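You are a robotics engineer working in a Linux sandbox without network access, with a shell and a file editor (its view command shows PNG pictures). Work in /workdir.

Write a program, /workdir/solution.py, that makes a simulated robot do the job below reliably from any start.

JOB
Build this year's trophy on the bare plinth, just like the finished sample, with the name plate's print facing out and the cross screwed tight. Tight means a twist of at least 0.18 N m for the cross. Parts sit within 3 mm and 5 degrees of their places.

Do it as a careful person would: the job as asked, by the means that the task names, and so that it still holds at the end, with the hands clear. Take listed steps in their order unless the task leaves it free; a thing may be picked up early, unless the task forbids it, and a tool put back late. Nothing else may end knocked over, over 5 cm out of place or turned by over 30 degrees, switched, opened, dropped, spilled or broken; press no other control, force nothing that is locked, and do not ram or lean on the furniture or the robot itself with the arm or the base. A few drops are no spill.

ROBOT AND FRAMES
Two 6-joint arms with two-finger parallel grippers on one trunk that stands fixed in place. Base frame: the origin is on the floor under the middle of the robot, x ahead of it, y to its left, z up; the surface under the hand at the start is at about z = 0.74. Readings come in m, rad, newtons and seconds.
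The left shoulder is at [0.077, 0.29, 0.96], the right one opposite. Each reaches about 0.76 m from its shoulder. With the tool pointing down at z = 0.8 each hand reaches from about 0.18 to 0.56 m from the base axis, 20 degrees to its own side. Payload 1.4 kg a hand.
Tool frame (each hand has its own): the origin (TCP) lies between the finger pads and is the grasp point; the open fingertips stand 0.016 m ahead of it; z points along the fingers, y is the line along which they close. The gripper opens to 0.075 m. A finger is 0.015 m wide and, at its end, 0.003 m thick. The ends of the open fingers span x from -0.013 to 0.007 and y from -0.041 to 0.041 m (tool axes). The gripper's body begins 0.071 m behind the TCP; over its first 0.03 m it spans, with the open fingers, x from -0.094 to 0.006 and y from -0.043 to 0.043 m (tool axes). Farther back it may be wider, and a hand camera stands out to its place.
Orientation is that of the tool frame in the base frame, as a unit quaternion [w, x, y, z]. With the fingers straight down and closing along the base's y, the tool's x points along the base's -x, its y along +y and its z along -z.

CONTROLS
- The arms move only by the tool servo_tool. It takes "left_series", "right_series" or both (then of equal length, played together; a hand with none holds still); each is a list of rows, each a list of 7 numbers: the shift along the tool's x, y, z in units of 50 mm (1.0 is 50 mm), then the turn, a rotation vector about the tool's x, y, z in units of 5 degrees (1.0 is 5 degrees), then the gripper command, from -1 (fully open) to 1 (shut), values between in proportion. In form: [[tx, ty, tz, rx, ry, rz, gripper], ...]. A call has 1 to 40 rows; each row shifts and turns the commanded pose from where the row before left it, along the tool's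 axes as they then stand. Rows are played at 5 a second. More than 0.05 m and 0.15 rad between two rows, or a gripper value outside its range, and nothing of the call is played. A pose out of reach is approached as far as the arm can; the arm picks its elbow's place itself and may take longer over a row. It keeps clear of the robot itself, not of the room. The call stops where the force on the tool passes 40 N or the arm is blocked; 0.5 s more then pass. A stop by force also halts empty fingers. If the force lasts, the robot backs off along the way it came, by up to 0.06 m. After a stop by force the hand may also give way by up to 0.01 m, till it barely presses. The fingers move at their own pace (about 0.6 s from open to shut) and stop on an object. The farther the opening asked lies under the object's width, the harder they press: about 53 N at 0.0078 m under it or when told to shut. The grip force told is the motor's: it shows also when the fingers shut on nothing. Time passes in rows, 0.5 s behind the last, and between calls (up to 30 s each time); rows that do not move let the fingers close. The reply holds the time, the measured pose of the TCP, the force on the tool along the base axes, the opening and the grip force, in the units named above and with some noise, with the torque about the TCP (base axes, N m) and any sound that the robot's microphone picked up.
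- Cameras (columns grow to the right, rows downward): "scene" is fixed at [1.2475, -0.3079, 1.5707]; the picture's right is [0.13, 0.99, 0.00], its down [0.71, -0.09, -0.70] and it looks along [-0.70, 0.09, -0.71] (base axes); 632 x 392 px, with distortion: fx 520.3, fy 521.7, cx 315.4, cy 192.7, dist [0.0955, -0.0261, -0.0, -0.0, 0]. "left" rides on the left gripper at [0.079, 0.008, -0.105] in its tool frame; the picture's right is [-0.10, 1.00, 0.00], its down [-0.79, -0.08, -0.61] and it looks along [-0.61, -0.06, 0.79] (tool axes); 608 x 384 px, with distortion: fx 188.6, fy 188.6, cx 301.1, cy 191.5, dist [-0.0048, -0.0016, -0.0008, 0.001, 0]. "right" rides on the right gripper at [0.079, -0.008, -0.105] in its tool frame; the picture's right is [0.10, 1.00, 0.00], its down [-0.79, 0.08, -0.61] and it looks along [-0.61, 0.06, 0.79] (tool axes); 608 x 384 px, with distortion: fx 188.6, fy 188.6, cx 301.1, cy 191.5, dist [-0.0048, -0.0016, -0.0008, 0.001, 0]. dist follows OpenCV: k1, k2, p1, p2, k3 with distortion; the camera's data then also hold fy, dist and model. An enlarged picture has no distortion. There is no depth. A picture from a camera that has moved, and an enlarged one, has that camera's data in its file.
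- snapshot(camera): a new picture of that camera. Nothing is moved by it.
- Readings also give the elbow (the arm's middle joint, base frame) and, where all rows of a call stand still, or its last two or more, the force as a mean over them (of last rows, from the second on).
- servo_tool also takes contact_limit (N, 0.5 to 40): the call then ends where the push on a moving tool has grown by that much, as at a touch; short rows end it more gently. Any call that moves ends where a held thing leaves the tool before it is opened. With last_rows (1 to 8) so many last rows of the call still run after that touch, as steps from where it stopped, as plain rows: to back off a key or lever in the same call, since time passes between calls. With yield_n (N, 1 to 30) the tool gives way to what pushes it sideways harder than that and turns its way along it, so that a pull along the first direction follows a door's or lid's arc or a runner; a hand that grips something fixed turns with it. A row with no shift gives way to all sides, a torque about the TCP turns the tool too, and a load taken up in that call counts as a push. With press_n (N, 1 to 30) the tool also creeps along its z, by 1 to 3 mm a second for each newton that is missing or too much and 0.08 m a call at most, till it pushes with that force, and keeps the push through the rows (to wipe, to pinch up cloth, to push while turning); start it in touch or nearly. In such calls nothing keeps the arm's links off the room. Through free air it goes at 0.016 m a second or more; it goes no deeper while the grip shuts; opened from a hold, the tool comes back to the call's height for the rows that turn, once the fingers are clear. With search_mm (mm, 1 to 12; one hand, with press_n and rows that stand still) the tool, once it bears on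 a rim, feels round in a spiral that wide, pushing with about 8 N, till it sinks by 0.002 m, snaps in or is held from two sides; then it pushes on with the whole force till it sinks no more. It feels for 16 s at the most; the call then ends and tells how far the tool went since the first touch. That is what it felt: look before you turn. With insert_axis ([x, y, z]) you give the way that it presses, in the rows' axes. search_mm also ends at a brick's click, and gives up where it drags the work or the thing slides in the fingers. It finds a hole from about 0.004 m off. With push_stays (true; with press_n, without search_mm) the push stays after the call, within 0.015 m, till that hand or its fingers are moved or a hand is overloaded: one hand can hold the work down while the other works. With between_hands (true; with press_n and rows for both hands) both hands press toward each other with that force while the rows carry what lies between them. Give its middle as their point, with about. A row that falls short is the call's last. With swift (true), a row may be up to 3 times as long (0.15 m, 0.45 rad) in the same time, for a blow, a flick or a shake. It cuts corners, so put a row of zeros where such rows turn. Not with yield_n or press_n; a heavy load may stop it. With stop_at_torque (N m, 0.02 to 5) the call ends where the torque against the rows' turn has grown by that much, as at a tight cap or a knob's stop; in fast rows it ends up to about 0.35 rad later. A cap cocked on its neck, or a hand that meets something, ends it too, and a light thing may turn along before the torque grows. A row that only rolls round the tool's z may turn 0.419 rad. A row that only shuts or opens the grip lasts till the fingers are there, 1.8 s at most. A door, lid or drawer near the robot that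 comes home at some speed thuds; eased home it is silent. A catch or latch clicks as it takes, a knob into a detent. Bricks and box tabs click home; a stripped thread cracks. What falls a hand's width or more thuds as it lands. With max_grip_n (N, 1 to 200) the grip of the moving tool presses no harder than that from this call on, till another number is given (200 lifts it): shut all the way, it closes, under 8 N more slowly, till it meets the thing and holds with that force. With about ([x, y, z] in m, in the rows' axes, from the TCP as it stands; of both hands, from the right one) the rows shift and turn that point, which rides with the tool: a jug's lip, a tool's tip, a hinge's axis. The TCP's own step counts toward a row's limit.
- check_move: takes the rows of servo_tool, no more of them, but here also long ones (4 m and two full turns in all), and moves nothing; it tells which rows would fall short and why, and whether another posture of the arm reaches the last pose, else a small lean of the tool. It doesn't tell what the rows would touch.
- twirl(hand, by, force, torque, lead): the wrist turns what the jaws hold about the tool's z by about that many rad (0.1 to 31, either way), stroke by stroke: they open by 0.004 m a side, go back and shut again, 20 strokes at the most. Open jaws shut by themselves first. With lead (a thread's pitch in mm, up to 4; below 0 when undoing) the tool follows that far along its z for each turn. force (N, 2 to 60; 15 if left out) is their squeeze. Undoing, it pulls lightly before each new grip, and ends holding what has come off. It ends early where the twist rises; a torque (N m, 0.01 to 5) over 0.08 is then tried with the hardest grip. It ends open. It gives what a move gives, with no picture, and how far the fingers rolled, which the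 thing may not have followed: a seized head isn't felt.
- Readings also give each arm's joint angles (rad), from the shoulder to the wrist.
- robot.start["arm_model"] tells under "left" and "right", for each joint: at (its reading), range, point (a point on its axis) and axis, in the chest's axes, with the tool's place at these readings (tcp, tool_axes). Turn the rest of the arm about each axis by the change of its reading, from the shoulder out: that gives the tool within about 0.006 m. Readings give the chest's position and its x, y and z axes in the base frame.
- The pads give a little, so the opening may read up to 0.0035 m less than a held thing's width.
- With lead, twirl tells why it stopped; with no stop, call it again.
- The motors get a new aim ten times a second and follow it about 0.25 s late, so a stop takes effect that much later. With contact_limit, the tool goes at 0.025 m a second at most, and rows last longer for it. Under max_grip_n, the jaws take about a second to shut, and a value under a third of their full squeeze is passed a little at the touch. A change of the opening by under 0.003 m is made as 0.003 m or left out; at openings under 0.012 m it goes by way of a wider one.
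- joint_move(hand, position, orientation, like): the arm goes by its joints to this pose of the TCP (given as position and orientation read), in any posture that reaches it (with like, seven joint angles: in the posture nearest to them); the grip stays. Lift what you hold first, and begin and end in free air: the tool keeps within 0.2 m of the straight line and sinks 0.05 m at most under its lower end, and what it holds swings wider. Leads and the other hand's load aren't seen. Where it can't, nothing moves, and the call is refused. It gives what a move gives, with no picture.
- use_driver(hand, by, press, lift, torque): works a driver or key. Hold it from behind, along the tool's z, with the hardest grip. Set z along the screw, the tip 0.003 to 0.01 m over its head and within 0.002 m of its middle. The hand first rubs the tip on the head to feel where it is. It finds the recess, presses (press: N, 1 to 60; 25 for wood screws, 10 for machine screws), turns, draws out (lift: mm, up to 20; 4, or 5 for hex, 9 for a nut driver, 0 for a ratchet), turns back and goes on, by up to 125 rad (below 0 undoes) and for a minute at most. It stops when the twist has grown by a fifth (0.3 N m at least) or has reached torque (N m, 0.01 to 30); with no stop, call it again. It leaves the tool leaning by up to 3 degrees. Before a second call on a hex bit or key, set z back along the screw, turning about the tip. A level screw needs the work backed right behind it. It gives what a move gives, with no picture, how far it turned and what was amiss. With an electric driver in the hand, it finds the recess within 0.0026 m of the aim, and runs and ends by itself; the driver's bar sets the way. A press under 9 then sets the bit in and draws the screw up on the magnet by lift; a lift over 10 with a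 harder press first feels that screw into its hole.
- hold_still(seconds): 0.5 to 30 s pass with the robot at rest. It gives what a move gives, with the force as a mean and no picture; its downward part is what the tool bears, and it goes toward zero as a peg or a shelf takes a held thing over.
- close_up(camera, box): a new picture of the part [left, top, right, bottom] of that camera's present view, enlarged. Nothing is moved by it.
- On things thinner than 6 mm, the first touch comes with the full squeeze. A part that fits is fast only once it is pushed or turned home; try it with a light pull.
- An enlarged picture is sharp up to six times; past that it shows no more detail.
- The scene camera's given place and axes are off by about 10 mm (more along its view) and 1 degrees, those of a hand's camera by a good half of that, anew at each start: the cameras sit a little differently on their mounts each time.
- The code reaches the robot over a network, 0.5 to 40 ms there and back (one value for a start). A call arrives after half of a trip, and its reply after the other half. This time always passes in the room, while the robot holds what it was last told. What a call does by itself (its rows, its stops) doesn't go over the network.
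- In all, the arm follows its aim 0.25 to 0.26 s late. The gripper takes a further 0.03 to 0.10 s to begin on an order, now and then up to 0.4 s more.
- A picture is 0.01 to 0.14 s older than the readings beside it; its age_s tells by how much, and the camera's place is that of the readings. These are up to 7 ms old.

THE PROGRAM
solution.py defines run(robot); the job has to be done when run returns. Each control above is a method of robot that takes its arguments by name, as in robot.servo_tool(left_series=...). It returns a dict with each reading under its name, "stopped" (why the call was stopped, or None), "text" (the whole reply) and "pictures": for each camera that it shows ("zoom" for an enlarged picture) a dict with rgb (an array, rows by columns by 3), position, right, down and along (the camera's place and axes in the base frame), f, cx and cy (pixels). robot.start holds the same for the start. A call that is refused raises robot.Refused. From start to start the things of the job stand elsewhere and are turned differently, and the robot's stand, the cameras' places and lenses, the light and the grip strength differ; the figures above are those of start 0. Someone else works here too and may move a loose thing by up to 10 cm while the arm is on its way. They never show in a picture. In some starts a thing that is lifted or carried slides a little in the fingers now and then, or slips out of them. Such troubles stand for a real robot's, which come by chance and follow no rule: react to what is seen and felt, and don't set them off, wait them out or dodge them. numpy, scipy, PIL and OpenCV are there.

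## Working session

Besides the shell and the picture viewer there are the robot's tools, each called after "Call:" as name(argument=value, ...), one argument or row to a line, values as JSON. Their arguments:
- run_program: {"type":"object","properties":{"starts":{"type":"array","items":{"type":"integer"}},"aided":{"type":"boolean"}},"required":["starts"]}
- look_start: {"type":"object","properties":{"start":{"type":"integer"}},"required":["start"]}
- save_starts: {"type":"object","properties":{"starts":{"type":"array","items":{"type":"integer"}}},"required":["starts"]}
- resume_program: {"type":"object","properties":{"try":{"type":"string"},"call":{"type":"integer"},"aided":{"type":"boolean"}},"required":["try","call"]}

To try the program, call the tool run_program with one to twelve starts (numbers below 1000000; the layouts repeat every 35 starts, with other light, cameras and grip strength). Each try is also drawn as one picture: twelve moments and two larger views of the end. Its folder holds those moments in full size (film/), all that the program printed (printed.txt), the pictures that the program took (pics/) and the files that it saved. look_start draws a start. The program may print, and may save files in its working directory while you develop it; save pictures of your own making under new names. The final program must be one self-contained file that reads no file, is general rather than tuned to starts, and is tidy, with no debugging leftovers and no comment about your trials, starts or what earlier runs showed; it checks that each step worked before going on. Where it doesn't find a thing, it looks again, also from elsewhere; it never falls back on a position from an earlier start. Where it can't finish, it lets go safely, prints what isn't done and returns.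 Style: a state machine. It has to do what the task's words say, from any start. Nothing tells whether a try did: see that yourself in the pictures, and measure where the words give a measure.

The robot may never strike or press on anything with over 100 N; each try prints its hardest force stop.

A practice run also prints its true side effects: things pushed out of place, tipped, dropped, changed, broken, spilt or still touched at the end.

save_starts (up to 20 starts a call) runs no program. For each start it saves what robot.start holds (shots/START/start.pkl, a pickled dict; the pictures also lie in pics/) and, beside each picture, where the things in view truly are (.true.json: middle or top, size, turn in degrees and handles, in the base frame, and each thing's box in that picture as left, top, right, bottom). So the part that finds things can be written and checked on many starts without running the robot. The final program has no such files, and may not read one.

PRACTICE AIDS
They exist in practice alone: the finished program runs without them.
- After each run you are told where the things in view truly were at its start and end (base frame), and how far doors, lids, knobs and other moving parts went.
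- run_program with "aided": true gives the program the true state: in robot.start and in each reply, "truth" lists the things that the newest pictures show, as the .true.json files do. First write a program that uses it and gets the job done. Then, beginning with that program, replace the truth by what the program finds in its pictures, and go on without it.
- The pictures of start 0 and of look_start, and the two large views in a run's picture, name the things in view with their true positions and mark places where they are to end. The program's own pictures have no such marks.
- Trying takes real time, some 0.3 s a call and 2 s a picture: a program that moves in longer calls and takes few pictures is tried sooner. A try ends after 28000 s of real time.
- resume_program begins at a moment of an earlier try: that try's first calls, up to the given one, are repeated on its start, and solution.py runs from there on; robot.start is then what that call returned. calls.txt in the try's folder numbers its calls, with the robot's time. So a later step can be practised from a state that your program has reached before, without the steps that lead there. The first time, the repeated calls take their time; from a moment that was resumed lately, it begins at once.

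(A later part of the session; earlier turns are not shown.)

Call:
run_program(
  starts=[70,71,73,74,77,79,82,84,97,99,100,102],
)

```text
start 70: the program ran to its end; ended at 1470 s after 960 calls; force stops 0; side effects: none; picture: runs/050_start70/film.png
truly, at the start (base frame, m): round foot middle [0.448, -0.371, 0.747], turned 161.0 degrees; large ring middle [0.664, 0.072, 0.745], turned 93.0 degrees; cone middle [0.407, 0.161, 0.753], turned 31.0 degrees; medium ring middle [0.462, -0.129, 0.745], turned 49.0 degrees; stem middle [0.577, -0.161, 0.757], turned 103.0 degrees; small ring middle [0.506, 0.206, 0.745], turned 122.0 degrees; collar middle [0.516, 0.111, 0.747], turned -33.0 degrees; neck middle [0.677, 0.006, 0.747], turned 152.0 degrees; crown middle [0.401, 0.229, 0.756], turned -101.0 degrees; name plate middle [0.57, -0.271, 0.76], turned -93.0 degrees; cross middle [0.34, 0.019, 0.748], turned 64.0 degrees; plate holder middle [0.57, -0.271, 0.746], turned -93.0 degrees
truly, at the end (base frame, m): round foot middle [0.528, -0.01, 0.777], turned -158.0 degrees; large ring middle [0.529, -0.01, 0.789], turned 95.0 degrees; cone middle [0.528, -0.01, 0.807], turned 11.0 degrees; medium ring middle [0.528, -0.01, 0.825], turned 54.0 degrees; stem middle [0.529, -0.01, 0.847], turned 116.0 degrees; small ring middle [0.529, -0.01, 0.868], turned 79.0 degrees; collar middle [0.529, -0.01, 0.88], turned -49.0 degrees; neck middle [0.529, -0.01, 0.894], turned 147.0 degrees; crown middle [0.529, -0.01, 0.917], turned -128.0 degrees; name plate middle [0.468, -0.01, 0.778], turned -90.0 degrees; cross middle [0.528, -0.01, 0.952], turned -62.0 degrees; plate holder middle [0.57, -0.271, 0.746], turned -93.0 degrees
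Trouble in PICK: the left hand is held back by something
   ! 696 stopped in row 9 (right hand): the arm was blocked (hand on something outside); the commanded pose is now the measured one []
   ! 697 stopped in row 9 (right hand): the arm was blocked (hand on something outside); the commanded pose is now the measured one []
The trophy is built and its cross is tight.
real time 2546

start 71: the program ran to its end; ended at 1460 s after 971 calls; force stops 0; side effects: none; picture: runs/050_start71/film.png
truly, at the start (base frame, m): round foot middle [0.336, -0.229, 0.747], turned 10.0 degrees; large ring middle [0.239, -0.11, 0.745], turned -56.0 degrees; cone middle [0.274, 0.227, 0.753], turned 137.0 degrees; medium ring middle [0.553, -0.033, 0.745], turned 83.0 degrees; stem middle [0.251, 0.115, 0.757], turned 72.0 degrees; small ring middle [0.399, 0.208, 0.745], turned -176.0 degrees; collar middle [0.532, 0.142, 0.747], turned 3.0 degrees; neck middle [0.449, -0.253, 0.747], turned -14.0 degrees; crown middle [0.468, 0.121, 0.756], turned 98.0 degrees; name plate middle [0.534, -0.293, 0.76], turned -98.0 degrees; cross middle [0.262, -0.228, 0.748], turned 128.0 degrees; bare plinth middle [0.37, -0.01, 0.84], turned -90.0 degrees; plate holder middle [0.534, -0.293, 0.746], turned -98.0 degrees; sample sign middle [0.603, 0.28, 0.76], turned -90.0 degrees; finished trophy middle [0.676, 0.052, 0.857], turned -122.0 degrees
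truly, at the end (base frame, m): round foot middle [0.378, -0.01, 0.777], turned 98.0 degrees; large ring middle [0.378, -0.01, 0.789], turned -138.0 degrees; cone middle [0.378, -0.01, 0.807], turned 45.0 degrees; medium ring middle [0.378, -0.01, 0.824], turned 89.0 degrees; stem middle [0.379, -0.01, 0.846], turned 110.0 degrees; small ring middle [0.378, -0.01, 0.868], turned 150.0 degrees; collar middle [0.378, -0.01, 0.88], turned -44.0 degrees; neck middle [0.378, -0.01, 0.894], turned 14.0 degrees; crown middle [0.378, -0.011, 0.917], turned 70.0 degrees; name plate middle [0.318, -0.01, 0.778], turned -90.0 degrees; cross middle [0.378, -0.01, 0.952], turned -15.0 degrees; plate holder middle [0.533, -0.293, 0.746], turned -98.0 degrees; bare plinth middle [0.37, -0.01, 0.84], turned -90.0 degrees
   ! 282 stopped in row 6 (right hand): the held thing left the tool; the commanded pose is now the measured one []
Trouble in THREAD: the right arm was stopped (stopped in row 6 (right hand): the held thing left the tool; the commanded pose is now the measured one)
The trophy is built and its cross is tight.
real time 2505

start 73: the program ran to its end; ended at 1491 s after 982 calls; force stops 0; side effects: none; picture: runs/050_start73/film.png
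truly, at the start (base frame, m): round foot middle [0.679, -0.369, 0.747], turned -142.0 degrees; large ring middle [0.3, -0.337, 0.745], turned 138.0 degrees; cone middle [0.543, 0.169, 0.753], turned 39.0 degrees; medium ring middle [0.305, -0.269, 0.745], turned -83.0 degrees; stem middle [0.429, -0.418, 0.757], turned -99.0 degrees; small ring middle [0.248, -0.052, 0.745], turned -149.0 degrees; collar middle [0.546, -0.146, 0.747], turned -91.0 degrees; neck middle [0.506, -0.304, 0.747], turned 35.0 degrees; crown middle [0.332, 0.046, 0.756], turned -146.0 degrees; name plate middle [0.486, -0.44, 0.76], turned -93.0 degrees; cross middle [0.433, -0.246, 0.748], turned -143.0 degrees; bare plinth middle [0.42, -0.11, 0.84], turned -90.0 degrees; plate holder middle [0.486, -0.44, 0.746], turned -93.0 degrees; finished trophy middle [0.668, -0.036, 0.857], turned -93.0 degrees
truly, at the end (base frame, m): round foot middle [0.428, -0.11, 0.777], turned -118.0 degrees; large ring middle [0.428, -0.11, 0.789], turned -128.0 degrees; cone middle [0.428, -0.11, 0.807], turned 6.0 degrees; medium ring middle [0.429, -0.11, 0.824], turned -112.0 degrees; stem middle [0.429, -0.11, 0.846], turned -57.0 degrees; small ring middle [0.428, -0.11, 0.868], turned 153.0 degrees; collar middle [0.429, -0.11, 0.88], turned -101.0 degrees; neck middle [0.429, -0.11, 0.894], turned 56.0 degrees; crown middle [0.428, -0.111, 0.917], turned -159.0 degrees; name plate middle [0.368, -0.109, 0.778], turned -90.0 degrees; cross middle [0.428, -0.11, 0.952], turned -118.0 degrees; bare plinth middle [0.42, -0.11, 0.84], turned -90.0 degrees; plate holder middle [0.486, -0.44, 0.746], turned -93.0 degrees
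   ! 615 stopped in row 6 (left hand): the held thing left the tool; the commanded pose is now the measured one []
Trouble in PICK: the left arm was stopped (stopped in row 6 (left hand): the held thing left the tool; the commanded pose is now the measured one)
The trophy is built and its cross is tight.
real time 2491

start 74: the program ran to its end; ended at 1462 s after 957 calls; force stops 0; side effects: none; picture: runs/050_start74/film.png
truly, at the start (base frame, m): round foot middle [0.396, -0.16, 0.747], turned -97.0 degrees; large ring middle [0.273, 0.271, 0.745], turned 164.0 degrees; cone middle [0.3, 0.424, 0.753], turned 37.0 degrees; medium ring middle [0.301, -0.154, 0.745], turned 4.0 degrees; stem middle [0.526, 0.097, 0.757], turned -148.0 degrees; small ring middle [0.397, 0.203, 0.745], turned 39.0 degrees; collar middle [0.541, 0.364, 0.747], turned -100.0 degrees; neck middle [0.52, -0.005, 0.747], turned 110.0 degrees; crown middle [0.242, 0.127, 0.756], turned -50.0 degrees; name plate middle [0.536, -0.242, 0.76], turned -68.0 degrees; cross middle [0.609, 0.044, 0.748], turned 62.0 degrees; bare plinth middle [0.42, 0.09, 0.84], turned -90.0 degrees; finished trophy middle [0.581, 0.211, 0.857], turned -105.0 degrees; plate holder middle [0.536, -0.242, 0.746], turned -68.0 degrees; sample sign middle [0.652, 0.38, 0.76], turned -90.0 degrees
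truly, at the end (base frame, m): round foot middle [0.428, 0.09, 0.777], turned -74.0 degrees; large ring middle [0.428, 0.09, 0.789], turned 110.0 degrees; cone middle [0.429, 0.09, 0.807], turned -60.0 degrees; medium ring middle [0.428, 0.09, 0.824], turned -14.0 degrees; stem middle [0.428, 0.09, 0.846], turned -129.0 degrees; small ring middle [0.428, 0.09, 0.868], turned 21.0 degrees; collar middle [0.429, 0.09, 0.88], turned -142.0 degrees; neck middle [0.429, 0.09, 0.894], turned 115.0 degrees; crown middle [0.428, 0.09, 0.917], turned 32.0 degrees; name plate middle [0.368, 0.091, 0.778], turned -90.0 degrees; cross middle [0.428, 0.09, 0.952], turned -89.0 degrees; bare plinth middle [0.42, 0.09, 0.84], turned -90.0 degrees; plate holder middle [0.535, -0.243, 0.746], turned -68.0 degrees; finished trophy middle [0.581, 0.211, 0.857], turned -105.0 degrees
The trophy is built and its cross is tight.
real time 2523

start 77: the program ran to its end; ended at 1467 s after 973 calls; force stops 0; side effects: none; picture: runs/050_start77/film.png
truly, at the start (base frame, m): round foot middle [0.372, -0.013, 0.747], turned 57.0 degrees; large ring middle [0.588, 0.21, 0.745], turned -71.0 degrees; cone middle [0.522, 0.312, 0.753], turned 82.0 degrees; medium ring middle [0.498, 0.179, 0.745], turned 100.0 degrees; stem middle [0.738, -0.107, 0.757], turned 58.0 degrees; small ring middle [0.426, 0.059, 0.745], turned -7.0 degrees; collar middle [0.511, -0.164, 0.747], turned -132.0 degrees; neck middle [0.633, -0.169, 0.747], turned -3.0 degrees; crown middle [0.508, 0.4, 0.756], turned -27.0 degrees; name plate middle [0.703, -0.272, 0.76], turned -74.0 degrees; cross middle [0.408, -0.139, 0.748], turned -12.0 degrees; bare plinth middle [0.52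, -0.01, 0.84], turned -90.0 degrees
truly, at the end (base frame, m): round foot middle [0.528, -0.01, 0.777], turned 45.0 degrees; large ring middle [0.528, -0.01, 0.789], turned -99.0 degrees; cone middle [0.528, -0.01, 0.807], turned 45.0 degrees; medium ring middle [0.528, -0.01, 0.824], turned 79.0 degrees; stem middle [0.529, -0.01, 0.846], turned 70.0 degrees; small ring middle [0.529, -0.01, 0.868], turned -9.0 degrees; collar middle [0.529, -0.01, 0.88], turned -118.0 degrees; neck middle [0.528, -0.009, 0.894], turned 9.0 degrees; crown middle [0.529, -0.01, 0.917], turned -80.0 degrees; name plate middle [0.468, -0.01, 0.778], turned -90.0 degrees; cross middle [0.528, -0.01, 0.952], turned -35.0 degrees
   ! 714 stopped in row 9 (right hand): the arm was blocked (hand on something outside); the commanded pose is now the measured one []
   ! 715 stopped in row 9 (right hand): the arm was blocked (hand on something outside); the commanded pose is now the measured one []
The trophy is built and its cross is tight.
real time 2513

start 79: the program ran to its end; ended at 1234 s after 988 calls; force stops 0; side effects: cup plinth is still touched; picture: runs/050_start79/film.png
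truly, at the start (base frame, m): round foot middle [0.42, -0.374, 0.747], turned 60.0 degrees; large ring middle [0.394, 0.187, 0.745], turned 98.0 degrees; cone middle [0.635, 0.214, 0.753], turned -137.0 degrees; medium ring middle [0.452, -0.216, 0.745], turned 100.0 degrees; stem middle [0.565, -0.32, 0.757], turned -58.0 degrees; small ring middle [0.497, 0.18, 0.745], turned 136.0 degrees; collar middle [0.419, 0.028, 0.747], turned -165.0 degrees; neck middle [0.718, -0.257, 0.747], turned -28.0 degrees; crown middle [0.608, 0.284, 0.756], turned 14.0 degrees; name plate middle [0.551, -0.194, 0.76], turned -99.0 degrees; cross middle [0.554, -0.401, 0.748], turned 165.0 degrees; plate holder middle [0.551, -0.194, 0.746], turned -99.0 degrees; bare plinth middle [0.57, -0.01, 0.84], turned -90.0 degrees
truly, at the end (base frame, m): round foot middle [0.578, -0.01, 0.777], turned 112.0 degrees; large ring middle [0.578, -0.01, 0.789], turned 78.0 degrees; cone middle [0.578, -0.01, 0.807], turned -174.0 degrees; medium ring middle [0.578, -0.011, 0.825], turned 117.0 degrees; stem middle [0.578, -0.01, 0.847], turned -27.0 degrees; small ring middle [0.578, -0.01, 0.869], turned 131.0 degrees; collar middle [0.578, -0.01, 0.88], turned -159.0 degrees; neck middle [0.578, -0.01, 0.894], turned -4.0 degrees; crown middle [0.578, -0.01, 0.917], turned -17.0 degrees; name plate middle [0.518, -0.009, 0.778], turned -90.0 degrees; cross middle [0.578, -0.01, 0.958], turned 78.0 degrees; bare plinth middle [0.57, -0.01, 0.84], turned -90.0 degrees; plate holder middle [0.551, -0.194, 0.746], turned -99.0 degrees; finished trophy middle [0.792, 0.132, 0.857], turned -109.0 degrees; sample sign middle [0.803, 0.28, 0.76], turned -90.0 degrees
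3 stopped in row 9 (left hand): the arm was blocked (hand on something outside); the commanded pose is now the measured one []
Trouble in TIGHTEN: the left hand cannot keep up its push
   ! 894 stopped in row 9 (left hand): the arm was blocked (hand on something outside); the commanded pose is now the measured one []
   ! 895 stopped in row 9 (left hand): the arm was blocked (hand on something outside); the commanded pose is now the measured one []
   ! 896 stopped in row 9 (left hand): the arm was blocked (hand on something outside); the commanded pose is now the measured one []
Trouble in TIGHTEN: the left hand cannot keep up its push
   ! 917 stopped in row 9 (left hand): the arm was blocked (hand on something outside); the commanded pose is now the measured one []
   ! 918 stopped in row 9 (left hand): the arm was blocked (hand on something outside); the commanded pose is now the measured one []
   ! 919 stopped in row 9 (left hand): the arm was blocked (hand on something outside); the commanded pose is now the measured one []
Trouble in TIGHTEN: the left hand cannot keep up its push
   ! 940 stopped in row 9 (left hand): the arm was blocked (hand on something outside); the commanded pose is now the measured one []
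   ! 941 stopped in row 9 (left hand): the arm was blocked (hand on something outside); the commanded pose is now the measured one []
   ! 942 stopped in row 9 (left hand): the arm was blocked (hand on something outside); the commanded pose is now the measured one []
Trouble in TIGHTEN: the left hand cannot keep up its push
   ! 963 stopped in row 9 (left hand): the arm was blocked (hand on something outside); the commanded pose is now the measured one []
   ! 964 stopped in row 9 (left hand): the arm was blocked (hand on something outside); the commanded pose is now the measured one []
   ! 965 stopped in row 9 (left hand): the arm was blocked (hand on something outside); the commanded pose is now the measured one []
Trouble in TIGHTEN: the left hand cannot keep up its push
   ! 986 stopped in row 9 (left hand): the arm was blocked (hand on something outside); the commanded pose is now the measured one []
   ! 987 stopped in row 9 (left hand): the arm was blocked (hand on something outside); the commanded pose is now the measured one []
   ! 988 stopped in row 9 (left hand): the arm was blocked (hand on something outside); the commanded pose is now the measured one []
Trouble in TIGHTEN: the left hand cannot keep up its push
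real time 1280

start 82: the program ran to its end; ended at 1506 s after 975 calls; force stops 0; side effects: none; picture: runs/050_start82/film.png
truly, at the start (base frame, m): round foot middle [0.328, -0.244, 0.747], turned 104.0 degrees; large ring middle [0.431, -0.047, 0.745], turned 84.0 degrees; cone middle [0.303, 0.209, 0.753], turned -66.0 degrees; medium ring middle [0.366, -0.141, 0.745], turned -37.0 degrees; stem middle [0.561, -0.151, 0.757], turned -152.0 degrees; small ring middle [0.298, 0.135, 0.745], turned -9.0 degrees; collar middle [0.391, 0.263, 0.747], turned 57.0 degrees; neck middle [0.262, -0.153, 0.747], turned -3.0 degrees; crown middle [0.52, 0.343, 0.756], turned -102.0 degrees; name plate middle [0.434, -0.233, 0.76], turned -80.0 degrees; cross middle [0.58, -0.065, 0.748], turned -155.0 degrees; plate holder middle [0.434, -0.233, 0.746], turned -80.0 degrees; bare plinth middle [0.47, 0.09, 0.84], turned -90.0 degrees
truly, at the end (base frame, m): round foot middle [0.478, 0.091, 0.777], turned -135.0 degrees; large ring middle [0.478, 0.09, 0.789], turned 85.0 degrees; cone middle [0.477, 0.09, 0.807], turned -29.0 degrees; medium ring middle [0.477, 0.09, 0.824], turned -29.0 degrees; stem middle [0.478, 0.09, 0.846], turned -126.0 degrees; small ring middle [0.478, 0.09, 0.868], turned 25.0 degrees; collar middle [0.478, 0.09, 0.88], turned 32.0 degrees; neck middle [0.478, 0.09, 0.894], turned -48.0 degrees; crown middle [0.478, 0.09, 0.917], turned -140.0 degrees; name plate middle [0.418, 0.091, 0.778], turned -90.0 degrees; cross middle [0.478, 0.09, 0.952], turned -18.0 degrees; plate holder middle [0.435, -0.233, 0.746], turned -80.0 degrees; bare plinth middle [0.47, 0.09, 0.84], turned -90.0 degrees
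   ! 325 stopped in row 8 (right hand): the held thing left the tool; the commanded pose is now the measured one []
Trouble in PICK: the right arm was stopped (stopped in row 8 (right hand): the held thing left the tool; the commanded pose is now the measured one)
   ! 718 stopped in row 9 (right hand): the arm was blocked (hand on something outside); the commanded pose is now the measured one []
The trophy is built and its cross is tight.
real time 2609

start 84: the program ran to its end; ended at 1550 s after 1035 calls; force stops 0; side effects: none; picture: runs/050_start84/film.png
truly, at the start (base frame, m): round foot middle [0.539, -0.298, 0.747], turned -144.0 degrees; large ring middle [0.533, -0.069, 0.745], turned -11.0 degrees; cone middle [0.343, 0.098, 0.753], turned -165.0 degrees; medium ring middle [0.302, -0.408, 0.745], turned 32.0 degrees; stem middle [0.215, -0.251, 0.757], turned -154.0 degrees; small ring middle [0.278, 0.061, 0.745], turned -13.0 degrees; collar middle [0.267, 0.133, 0.747], turned 165.0 degrees; neck middle [0.439, -0.191, 0.747], turned -67.0 degrees; crown middle [0.224, -0.047, 0.756], turned 29.0 degrees; name plate middle [0.348, -0.26, 0.76], turned -118.0 degrees; cross middle [0.441, -0.427, 0.748], turned 2.0 degrees; plate holder middle [0.348, -0.26, 0.746], turned -118.0 degrees; bare plinth middle [0.37, -0.06, 0.84], turned -90.0 degrees; finished trophy middle [0.671, 0.028, 0.857], turned -74.0 degrees; sample sign middle [0.603, 0.23, 0.76], turned -90.0 degrees
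truly, at the end (base frame, m): round foot middle [0.378, -0.06, 0.777], turned -77.0 degrees; large ring middle [0.378, -0.06, 0.789], turned -15.0 degrees; cone middle [0.378, -0.06, 0.807], turned -159.0 degrees; medium ring middle [0.379, -0.06, 0.824], turned 151.0 degrees; stem middle [0.379, -0.06, 0.846], turned -71.0 degrees; small ring middle [0.379, -0.06, 0.868], turned 13.0 degrees; collar middle [0.379, -0.06, 0.88], turned -174.0 degrees; neck middle [0.379, -0.06, 0.894], turned -51.0 degrees; crown middle [0.379, -0.06, 0.917], turned 98.0 degrees; name plate middle [0.319, -0.06, 0.778], turned -90.0 degrees; cross middle [0.378, -0.06, 0.952], turned -30.0 degrees; plate holder middle [0.349, -0.26, 0.746], turned -118.0 degrees; bare plinth middle [0.37, -0.06, 0.84], turned -90.0 degrees
   ! 159 stopped in row 12 (right hand): the held thing left the tool; the commanded pose is now the measured one []
Trouble in THREAD: the right arm was stopped (stopped in row 12 (right hand): the held thing left the tool; the commanded pose is now the measured one)
Trouble in THREAD: the collar or the rod was not found in the right picture
Trouble in THREAD: the collar or the rod was not found in the right picture
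Trouble in START_CROSS: the right arm cannot reach that far
The trophy is built and its cross is tight.
real time 2725

start 97: the program ran to its end; ended at 1346 s after 898 calls; force stops 0; side effects: none; picture: runs/050_start97/film.png
truly, at the start (base frame, m): round foot middle [0.462, -0.186, 0.747], turned -53.0 degrees; large ring middle [0.372, 0.051, 0.745], turned 103.0 degrees; cone middle [0.222, 0.263, 0.753], turned -69.0 degrees; medium ring middle [0.666, -0.396, 0.745], turned 18.0 degrees; stem middle [0.248, -0.102, 0.757], turned -4.0 degrees; small ring middle [0.435, 0.215, 0.745], turned 66.0 degrees; collar middle [0.281, 0.149, 0.747], turned -100.0 degrees; neck middle [0.7, -0.219, 0.747], turned -147.0 degrees; crown middle [0.285, -0.045, 0.756], turned 163.0 degrees; name plate middle [0.475, -0.423, 0.76], turned -113.0 degrees; cross middle [0.268, -0.379, 0.748], turned 45.0 degrees; bare plinth middle [0.42, -0.06, 0.84], turned -90.0 degrees; finished trophy middle [0.58, 0.011, 0.857], turned -94.0 degrees; plate holder middle [0.475, -0.423, 0.746], turned -113.0 degrees
truly, at the end (base frame, m): round foot middle [0.428, -0.061, 0.777], turned -40.0 degrees; large ring middle [0.428, -0.06, 0.789], turned 112.0 degrees; cone middle [0.428, -0.06, 0.807], turned -171.0 degrees; medium ring middle [0.429, -0.06, 0.824], turned 58.0 degrees; stem middle [0.429, -0.06, 0.846], turned -50.0 degrees; small ring middle [0.429, -0.06, 0.868], turned 30.0 degrees; collar middle [0.428, -0.061, 0.88], turned -85.0 degrees; neck middle [0.428, -0.061, 0.894], turned -126.0 degrees; crown middle [0.428, -0.061, 0.917], turned 125.0 degrees; name plate middle [0.368, -0.059, 0.778], turned -90.0 degrees;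 cross middle [0.428, -0.06, 0.952], turned -17.0 degrees; plate holder middle [0.476, -0.423, 0.746], turned -113.0 degrees; bare plinth middle [0.42, -0.06, 0.84], turned -90.0 degrees
The trophy is built and its cross is tight.
real time 2491

start 99: the program ran to its end; ended at 1538 s after 998 calls; force stops 0; side effects: none; picture: runs/050_start99/film.png
truly, at the start (base frame, m): round foot middle [0.407, -0.209, 0.747], turned 3.0 degrees; large ring middle [0.419, 0.069, 0.745], turned -141.0 degrees; cone middle [0.637, 0.189, 0.753], turned 31.0 degrees; medium ring middle [0.358, -0.097, 0.745], turned -48.0 degrees; stem middle [0.544, -0.267, 0.757], turned 7.0 degrees; small ring middle [0.322, 0.092, 0.745], turned -179.0 degrees; collar middle [0.479, 0.185, 0.747], turned 60.0 degrees; neck middle [0.553, -0.448, 0.747], turned -174.0 degrees; crown middle [0.643, -0.04, 0.756], turned -4.0 degrees; name plate middle [0.7, -0.354, 0.76], turned -70.0 degrees; cross middle [0.509, -0.166, 0.748], turned 118.0 degrees
truly, at the end (base frame, m): round foot middle [0.528, -0.06, 0.777], turned 14.0 degrees; large ring middle [0.528, -0.06, 0.789], turned -146.0 degrees; cone middle [0.528, -0.06, 0.807], turned 3.0 degrees; medium ring middle [0.528, -0.06, 0.824], turned -57.0 degrees; stem middle [0.528, -0.06, 0.846], turned 26.0 degrees; small ring middle [0.528, -0.06, 0.868], turned -168.0 degrees; collar middle [0.528, -0.06, 0.88], turned 29.0 degrees; neck middle [0.528, -0.06, 0.894], turned -137.0 degrees; crown middle [0.528, -0.06, 0.917], turned -38.0 degrees; name plate middle [0.468, -0.059, 0.778], turned -90.0 degrees; cross middle [0.528, -0.06, 0.952], turned -106.0 degrees
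   ! 618 stopped in row 7 (left hand): the held thing left the tool; the commanded pose is now the measured one []
Trouble in PICK: the left arm was stopped (stopped in row 7 (left hand): the held thing left the tool; the commanded pose is now the measured one)
   ! 693 stopped in row 9 (left hand): the arm was blocked (hand on something outside); the commanded pose is now the measured one []
   ! 694 stopped in row 9 (left hand): the arm was blocked (hand on something outside); the commanded pose is now the measured one []
The trophy is built and its cross is tight.
real time 2667

start 100: the program ran to its end; ended at 1431 s after 935 calls; force stops 0; side effects: none; picture: runs/050_start100/film.png
truly, at the start (base frame, m): round foot middle [0.254, -0.247, 0.747], turned -75.0 degrees; large ring middle [0.485, -0.118, 0.745], turned 46.0 degrees; cone middle [0.27, -0.002, 0.753], turned 150.0 degrees; medium ring middle [0.367, -0.187, 0.745], turned 166.0 degrees; stem middle [0.563, -0.103, 0.757], turned 115.0 degrees; small ring middle [0.517, 0.294, 0.745], turned -173.0 degrees; collar middle [0.386, 0.371, 0.747], turned -58.0 degrees; neck middle [0.546, -0.021, 0.747], turned 45.0 degrees; crown middle [0.256, 0.188, 0.756], turned -104.0 degrees; name plate middle [0.601, -0.235, 0.76], turned -91.0 degrees; cross middle [0.303, -0.072, 0.748], turned 173.0 degrees; bare plinth middle [0.42, 0.04, 0.84], turned -90.0 degrees; finished trophy middle [0.594, 0.132, 0.857], turned -77.0 degrees; plate holder middle [0.601, -0.235, 0.746], turned -91.0 degrees; sample sign middle [0.652, 0.33, 0.76], turned -90.0 degrees
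truly, at the end (base frame, m): round foot middle [0.428, 0.04, 0.777], turned 20.0 degrees; large ring middle [0.428, 0.04, 0.789], turned 65.0 degrees; cone middle [0.428, 0.04, 0.807], turned -176.0 degrees; medium ring middle [0.428, 0.04, 0.824], turned -174.0 degrees; stem middle [0.429, 0.04, 0.846], turned 134.0 degrees; small ring middle [0.429, 0.04, 0.868], turned 144.0 degrees; collar middle [0.428, 0.04, 0.88], turned -112.0 degrees; neck middle [0.429, 0.04, 0.894], turned 52.0 degrees; crown middle [0.429, 0.04, 0.917], turned -58.0 degrees; name plate middle [0.368, 0.041, 0.778], turned -90.0 degrees; cross middle [0.428, 0.04, 0.952], turned -7.0 degrees; bare plinth middle [0.42, 0.04, 0.84], turned -90.0 degrees
The trophy is built and its cross is tight.
real time 2514

start 102: the program ran to its end; ended at 1011 s after 786 calls; force stops 0; side effects: cup plinth is still touched; picture: runs/050_start102/film.png
truly, at the start (base frame, m): round foot middle [0.402, -0.218, 0.747], turned 129.0 degrees; large ring middle [0.37, -0.121, 0.745], turned -139.0 degrees; cone middle [0.39, 0.239, 0.753], turned -124.0 degrees; medium ring middle [0.491, -0.198, 0.745], turned -143.0 degrees; stem middle [0.297, -0.361, 0.757], turned 76.0 degrees; small ring middle [0.462, 0.162, 0.745], turned -133.0 degrees; collar middle [0.518, 0.115, 0.747], turned -25.0 degrees; neck middle [0.611, -0.068, 0.747], turned -112.0 degrees; crown middle [0.521, 0.197, 0.756], turned 33.0 degrees; name plate middle [0.58, -0.336, 0.76], turned -85.0 degrees; cross middle [0.331, -0.026, 0.748], turned -130.0 degrees; bare plinth middle [0.47, -0.01, 0.84], turned -90.0 degrees; plate holder middle [0.58, -0.336, 0.746], turned -85.0 degrees
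truly, at the end (base frame, m): round foot middle [0.478, -0.01, 0.777], turned 149.0 degrees; large ring middle [0.479, -0.01, 0.789], turned -134.0 degrees; cone middle [0.478, -0.01, 0.807], turned -146.0 degrees; medium ring middle [0.478, -0.01, 0.825], turned -121.0 degrees; stem middle [0.478, -0.01, 0.847], turned 177.0 degrees; small ring middle [0.478, -0.01, 0.869], turned -149.0 degrees; collar middle [0.478, -0.01, 0.88], turned -54.0 degrees; neck middle [0.478, -0.01, 0.894], turned -101.0 degrees; crown middle [0.478, -0.01, 0.917], turned 10.0 degrees; name plate middle [0.418, -0.009, 0.778], turned -90.0 degrees; cross middle [0.478, -0.01, 0.958], turned 83.0 degrees; bare plinth middle [0.47, -0.01, 0.84], turned -90.0 degrees; plate holder middle [0.579, -0.335, 0.746], turned -85.0 degrees; finished trophy middle [0.795, 0.051, 0.857], turned -71.0 degrees; sample sign middle [0.703, 0.28, 0.76], turned -90.0 degrees
Trouble in START_CROSS: the cross did not go on the rod
   ! 692 stopped in row 9 (right hand): the arm was blocked (hand on something outside); the commanded pose is now the measured one []
   ! 693 stopped in row 9 (right hand): the arm was blocked (hand on something outside); the commanded pose is now the measured one []
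   ! 694 stopped in row 9 (right hand): the arm was blocked (hand on something outside); the commanded pose is now the measured one []
Trouble in TIGHTEN: the right hand cannot keep up its push
   ! 715 stopped in row 9 (right hand): the arm was blocked (hand on something outside); the commanded pose is now the measured one []
   ! 716 stopped in row 9 (right hand): the arm was blocked (hand on something outside); the commanded pose is now the measured one []
   ! 717 stopped in row 9 (right hand): the arm was blocked (hand on something outside); the commanded pose is now the measured one []
Trouble in TIGHTEN: the right hand cannot keep up its push
   ! 738 stopped in row 9 (right hand): the arm was blocked (hand on something outside); the commanded pose is now the measured one []
   ! 739 stopped in row 9 (right hand): the arm was blocked (hand on something outside); the commanded pose is now the measured one []
   ! 740 stopped in row 9 (right hand): the arm was blocked (hand on something outside); the commanded pose is now the measured one []
Trouble in TIGHTEN: the right hand cannot keep up its push
   ! 761 stopped in row 9 (right hand): the arm was blocked (hand on something outside); the commanded pose is now the measured one []
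   ! 762 stopped in row 9 (right hand): the arm was blocked (hand on something outside); the commanded pose is now the measured one []
   ! 763 stopped in row 9 (right hand): the arm was blocked (hand on something outside); the commanded pose is now the measured one []
Trouble in TIGHTEN: the right hand cannot keep up its push
   ! 784 stopped in row 9 (right hand): the arm was blocked (hand on something outside); the commanded pose is now the measured one []
   ! 785 stopped in row 9 (right hand): the arm was blocked (hand on something outside); the commanded pose is now the measured one []
   ! 786 stopped in row 9 (right hand): the arm was blocked (hand on something outside); the commanded pose is now the measured one []
Trouble in TIGHTEN: the right hand cannot keep up its push
real time 1105
```

```bash
cd /workdir; for d in runs/044_* runs/050_*; do echo $d $(grep -c "was blocked" $d/printed.txt) $(grep pressed $d/log.txt | head -1); done; grep -n "^69[0-4]" runs/050_start102/calls.txt | cut -c1-420; ls runs/050_start102 | grep -v ck_
```

```text
runs/044_start13 0 835[264] pressed [-2.7 -0.62 -4.54] [-0.6 1.2 18.9]
runs/044_start16 1 764[243] pressed [-0.25 -0.25 -3.88] [ 0.5 0.6 16.9]
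runs/044_start18 2 911[278] pressed [-2.9 2.72 -4.81] [-0.9 -0.1 12. ]
runs/044_start19 0 630[204] pressed [-4.23 -1.58 -4.76] [ 0.5 0. 19.3]
runs/044_start20 0 629[193] pressed [-1.45 -1.87 -4.38] [-1.1 0. 19.7]
runs/044_start21 0 669[205] pressed [-3.95 -0.56 -5.27] [-0.4 -0.2 19.2]
runs/044_start22 0 648[205] pressed [-2.6 -2.57 -5.58] [-0.2 0.4 19. ]
runs/044_start23 0 669[204] pressed [-2.33 -2.81 -6.94] [ 0.7 0. 19.9]
runs/044_start24 0 677[213] pressed [-2.05 -2.55 -4.23] [-0.9 0.7 19.9]
runs/044_start25 0 748[232] pressed [-1.06 -2.18 -3.84] [-0.9 -0.3 21.1]
runs/044_start26 0 666[209] pressed [-0.64 -1.41 -4.14] [-0.1 1.1 19.1]
runs/044_start28 0 648[203] pressed [-3.6 -1.07 -4.11] [-0.6 0.1 18.9]
runs/050_start100 0 661[205] pressed [-2.3 -1.71 -5.36] [-1.2 -0.5 19.4]
runs/050_start102 15
runs/050_start70 2 698[210] pressed [-1.24 -1.29 -2.23] [-0.5 0.3 13.9]
runs/050_start71 0 709[222] pressed [-4.11 -1.67 -4.28] [-1.1 -0.6 19.2]
runs/050_start73 0 699[217] pressed [-3.75 -0.36 -4.26] [-0.5 0.2 19.4]
runs/050_start74 0 684[220] pressed [-3.71 -2.9 -5.51] [ 1.1 0. 19.8]
runs/050_start77 2 716[207] pressed [ 0.01 -0.61 -1.99] [ 1. -0.2 13.1]
runs/050_start79 18
runs/050_start82 1 719[214] pressed [-1.9 -1.49 -5.55] [-0.4 0.1 17.9]
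runs/050_start84 0 769[242] pressed [-4.86 -1.26 -4.74] [-0.2 0.5 19.4]
runs/050_start97 0 623[208] pressed [-1.54 -2.21 -4.27] [-1.1 0.8 20.4]
runs/050_start99 2 695[221] pressed [-0.65 2.02 -2.17] [ 0.8 -0.8 12.6]
690:690 862.6 s servo_tool
691:691 863.3 s servo_tool
692:692 866.1 s servo_tool
693:693 869.0 s servo_tool
694:694 871.8 s servo_tool
calls.txt
film
film.png
log.txt
nudges.pkl
pics
printed.txt
shots.pkl
solution.py
```

```bash
cd /workdir && wc -l dev/{a_geo,b_shapes,c_view,d_body,e_arm,f_find,g_plan,h_sight,i_job}.py && ls runs | tail -30
```

```text
    92 dev/a_geo.py
   159 dev/b_shapes.py
   227 dev/c_view.py
   136 dev/d_body.py
   351 dev/e_arm.py
   319 dev/f_find.py
   326 dev/g_plan.py
   342 dev/h_sight.py
   540 dev/i_job.py
  2492 total
048_start29
048_start36
048_start49
048_start50
048_start52
048_start53
049_start0
049_start12
049_start2
049_start27
049_start3
049_start30
049_start32
049_start33
049_start34
049_start4
049_start7
049_start9
050_start100
050_start102
050_start70
050_start71
050_start73
050_start74
050_start77
050_start79
050_start82
050_start84
050_start97
050_start99
```

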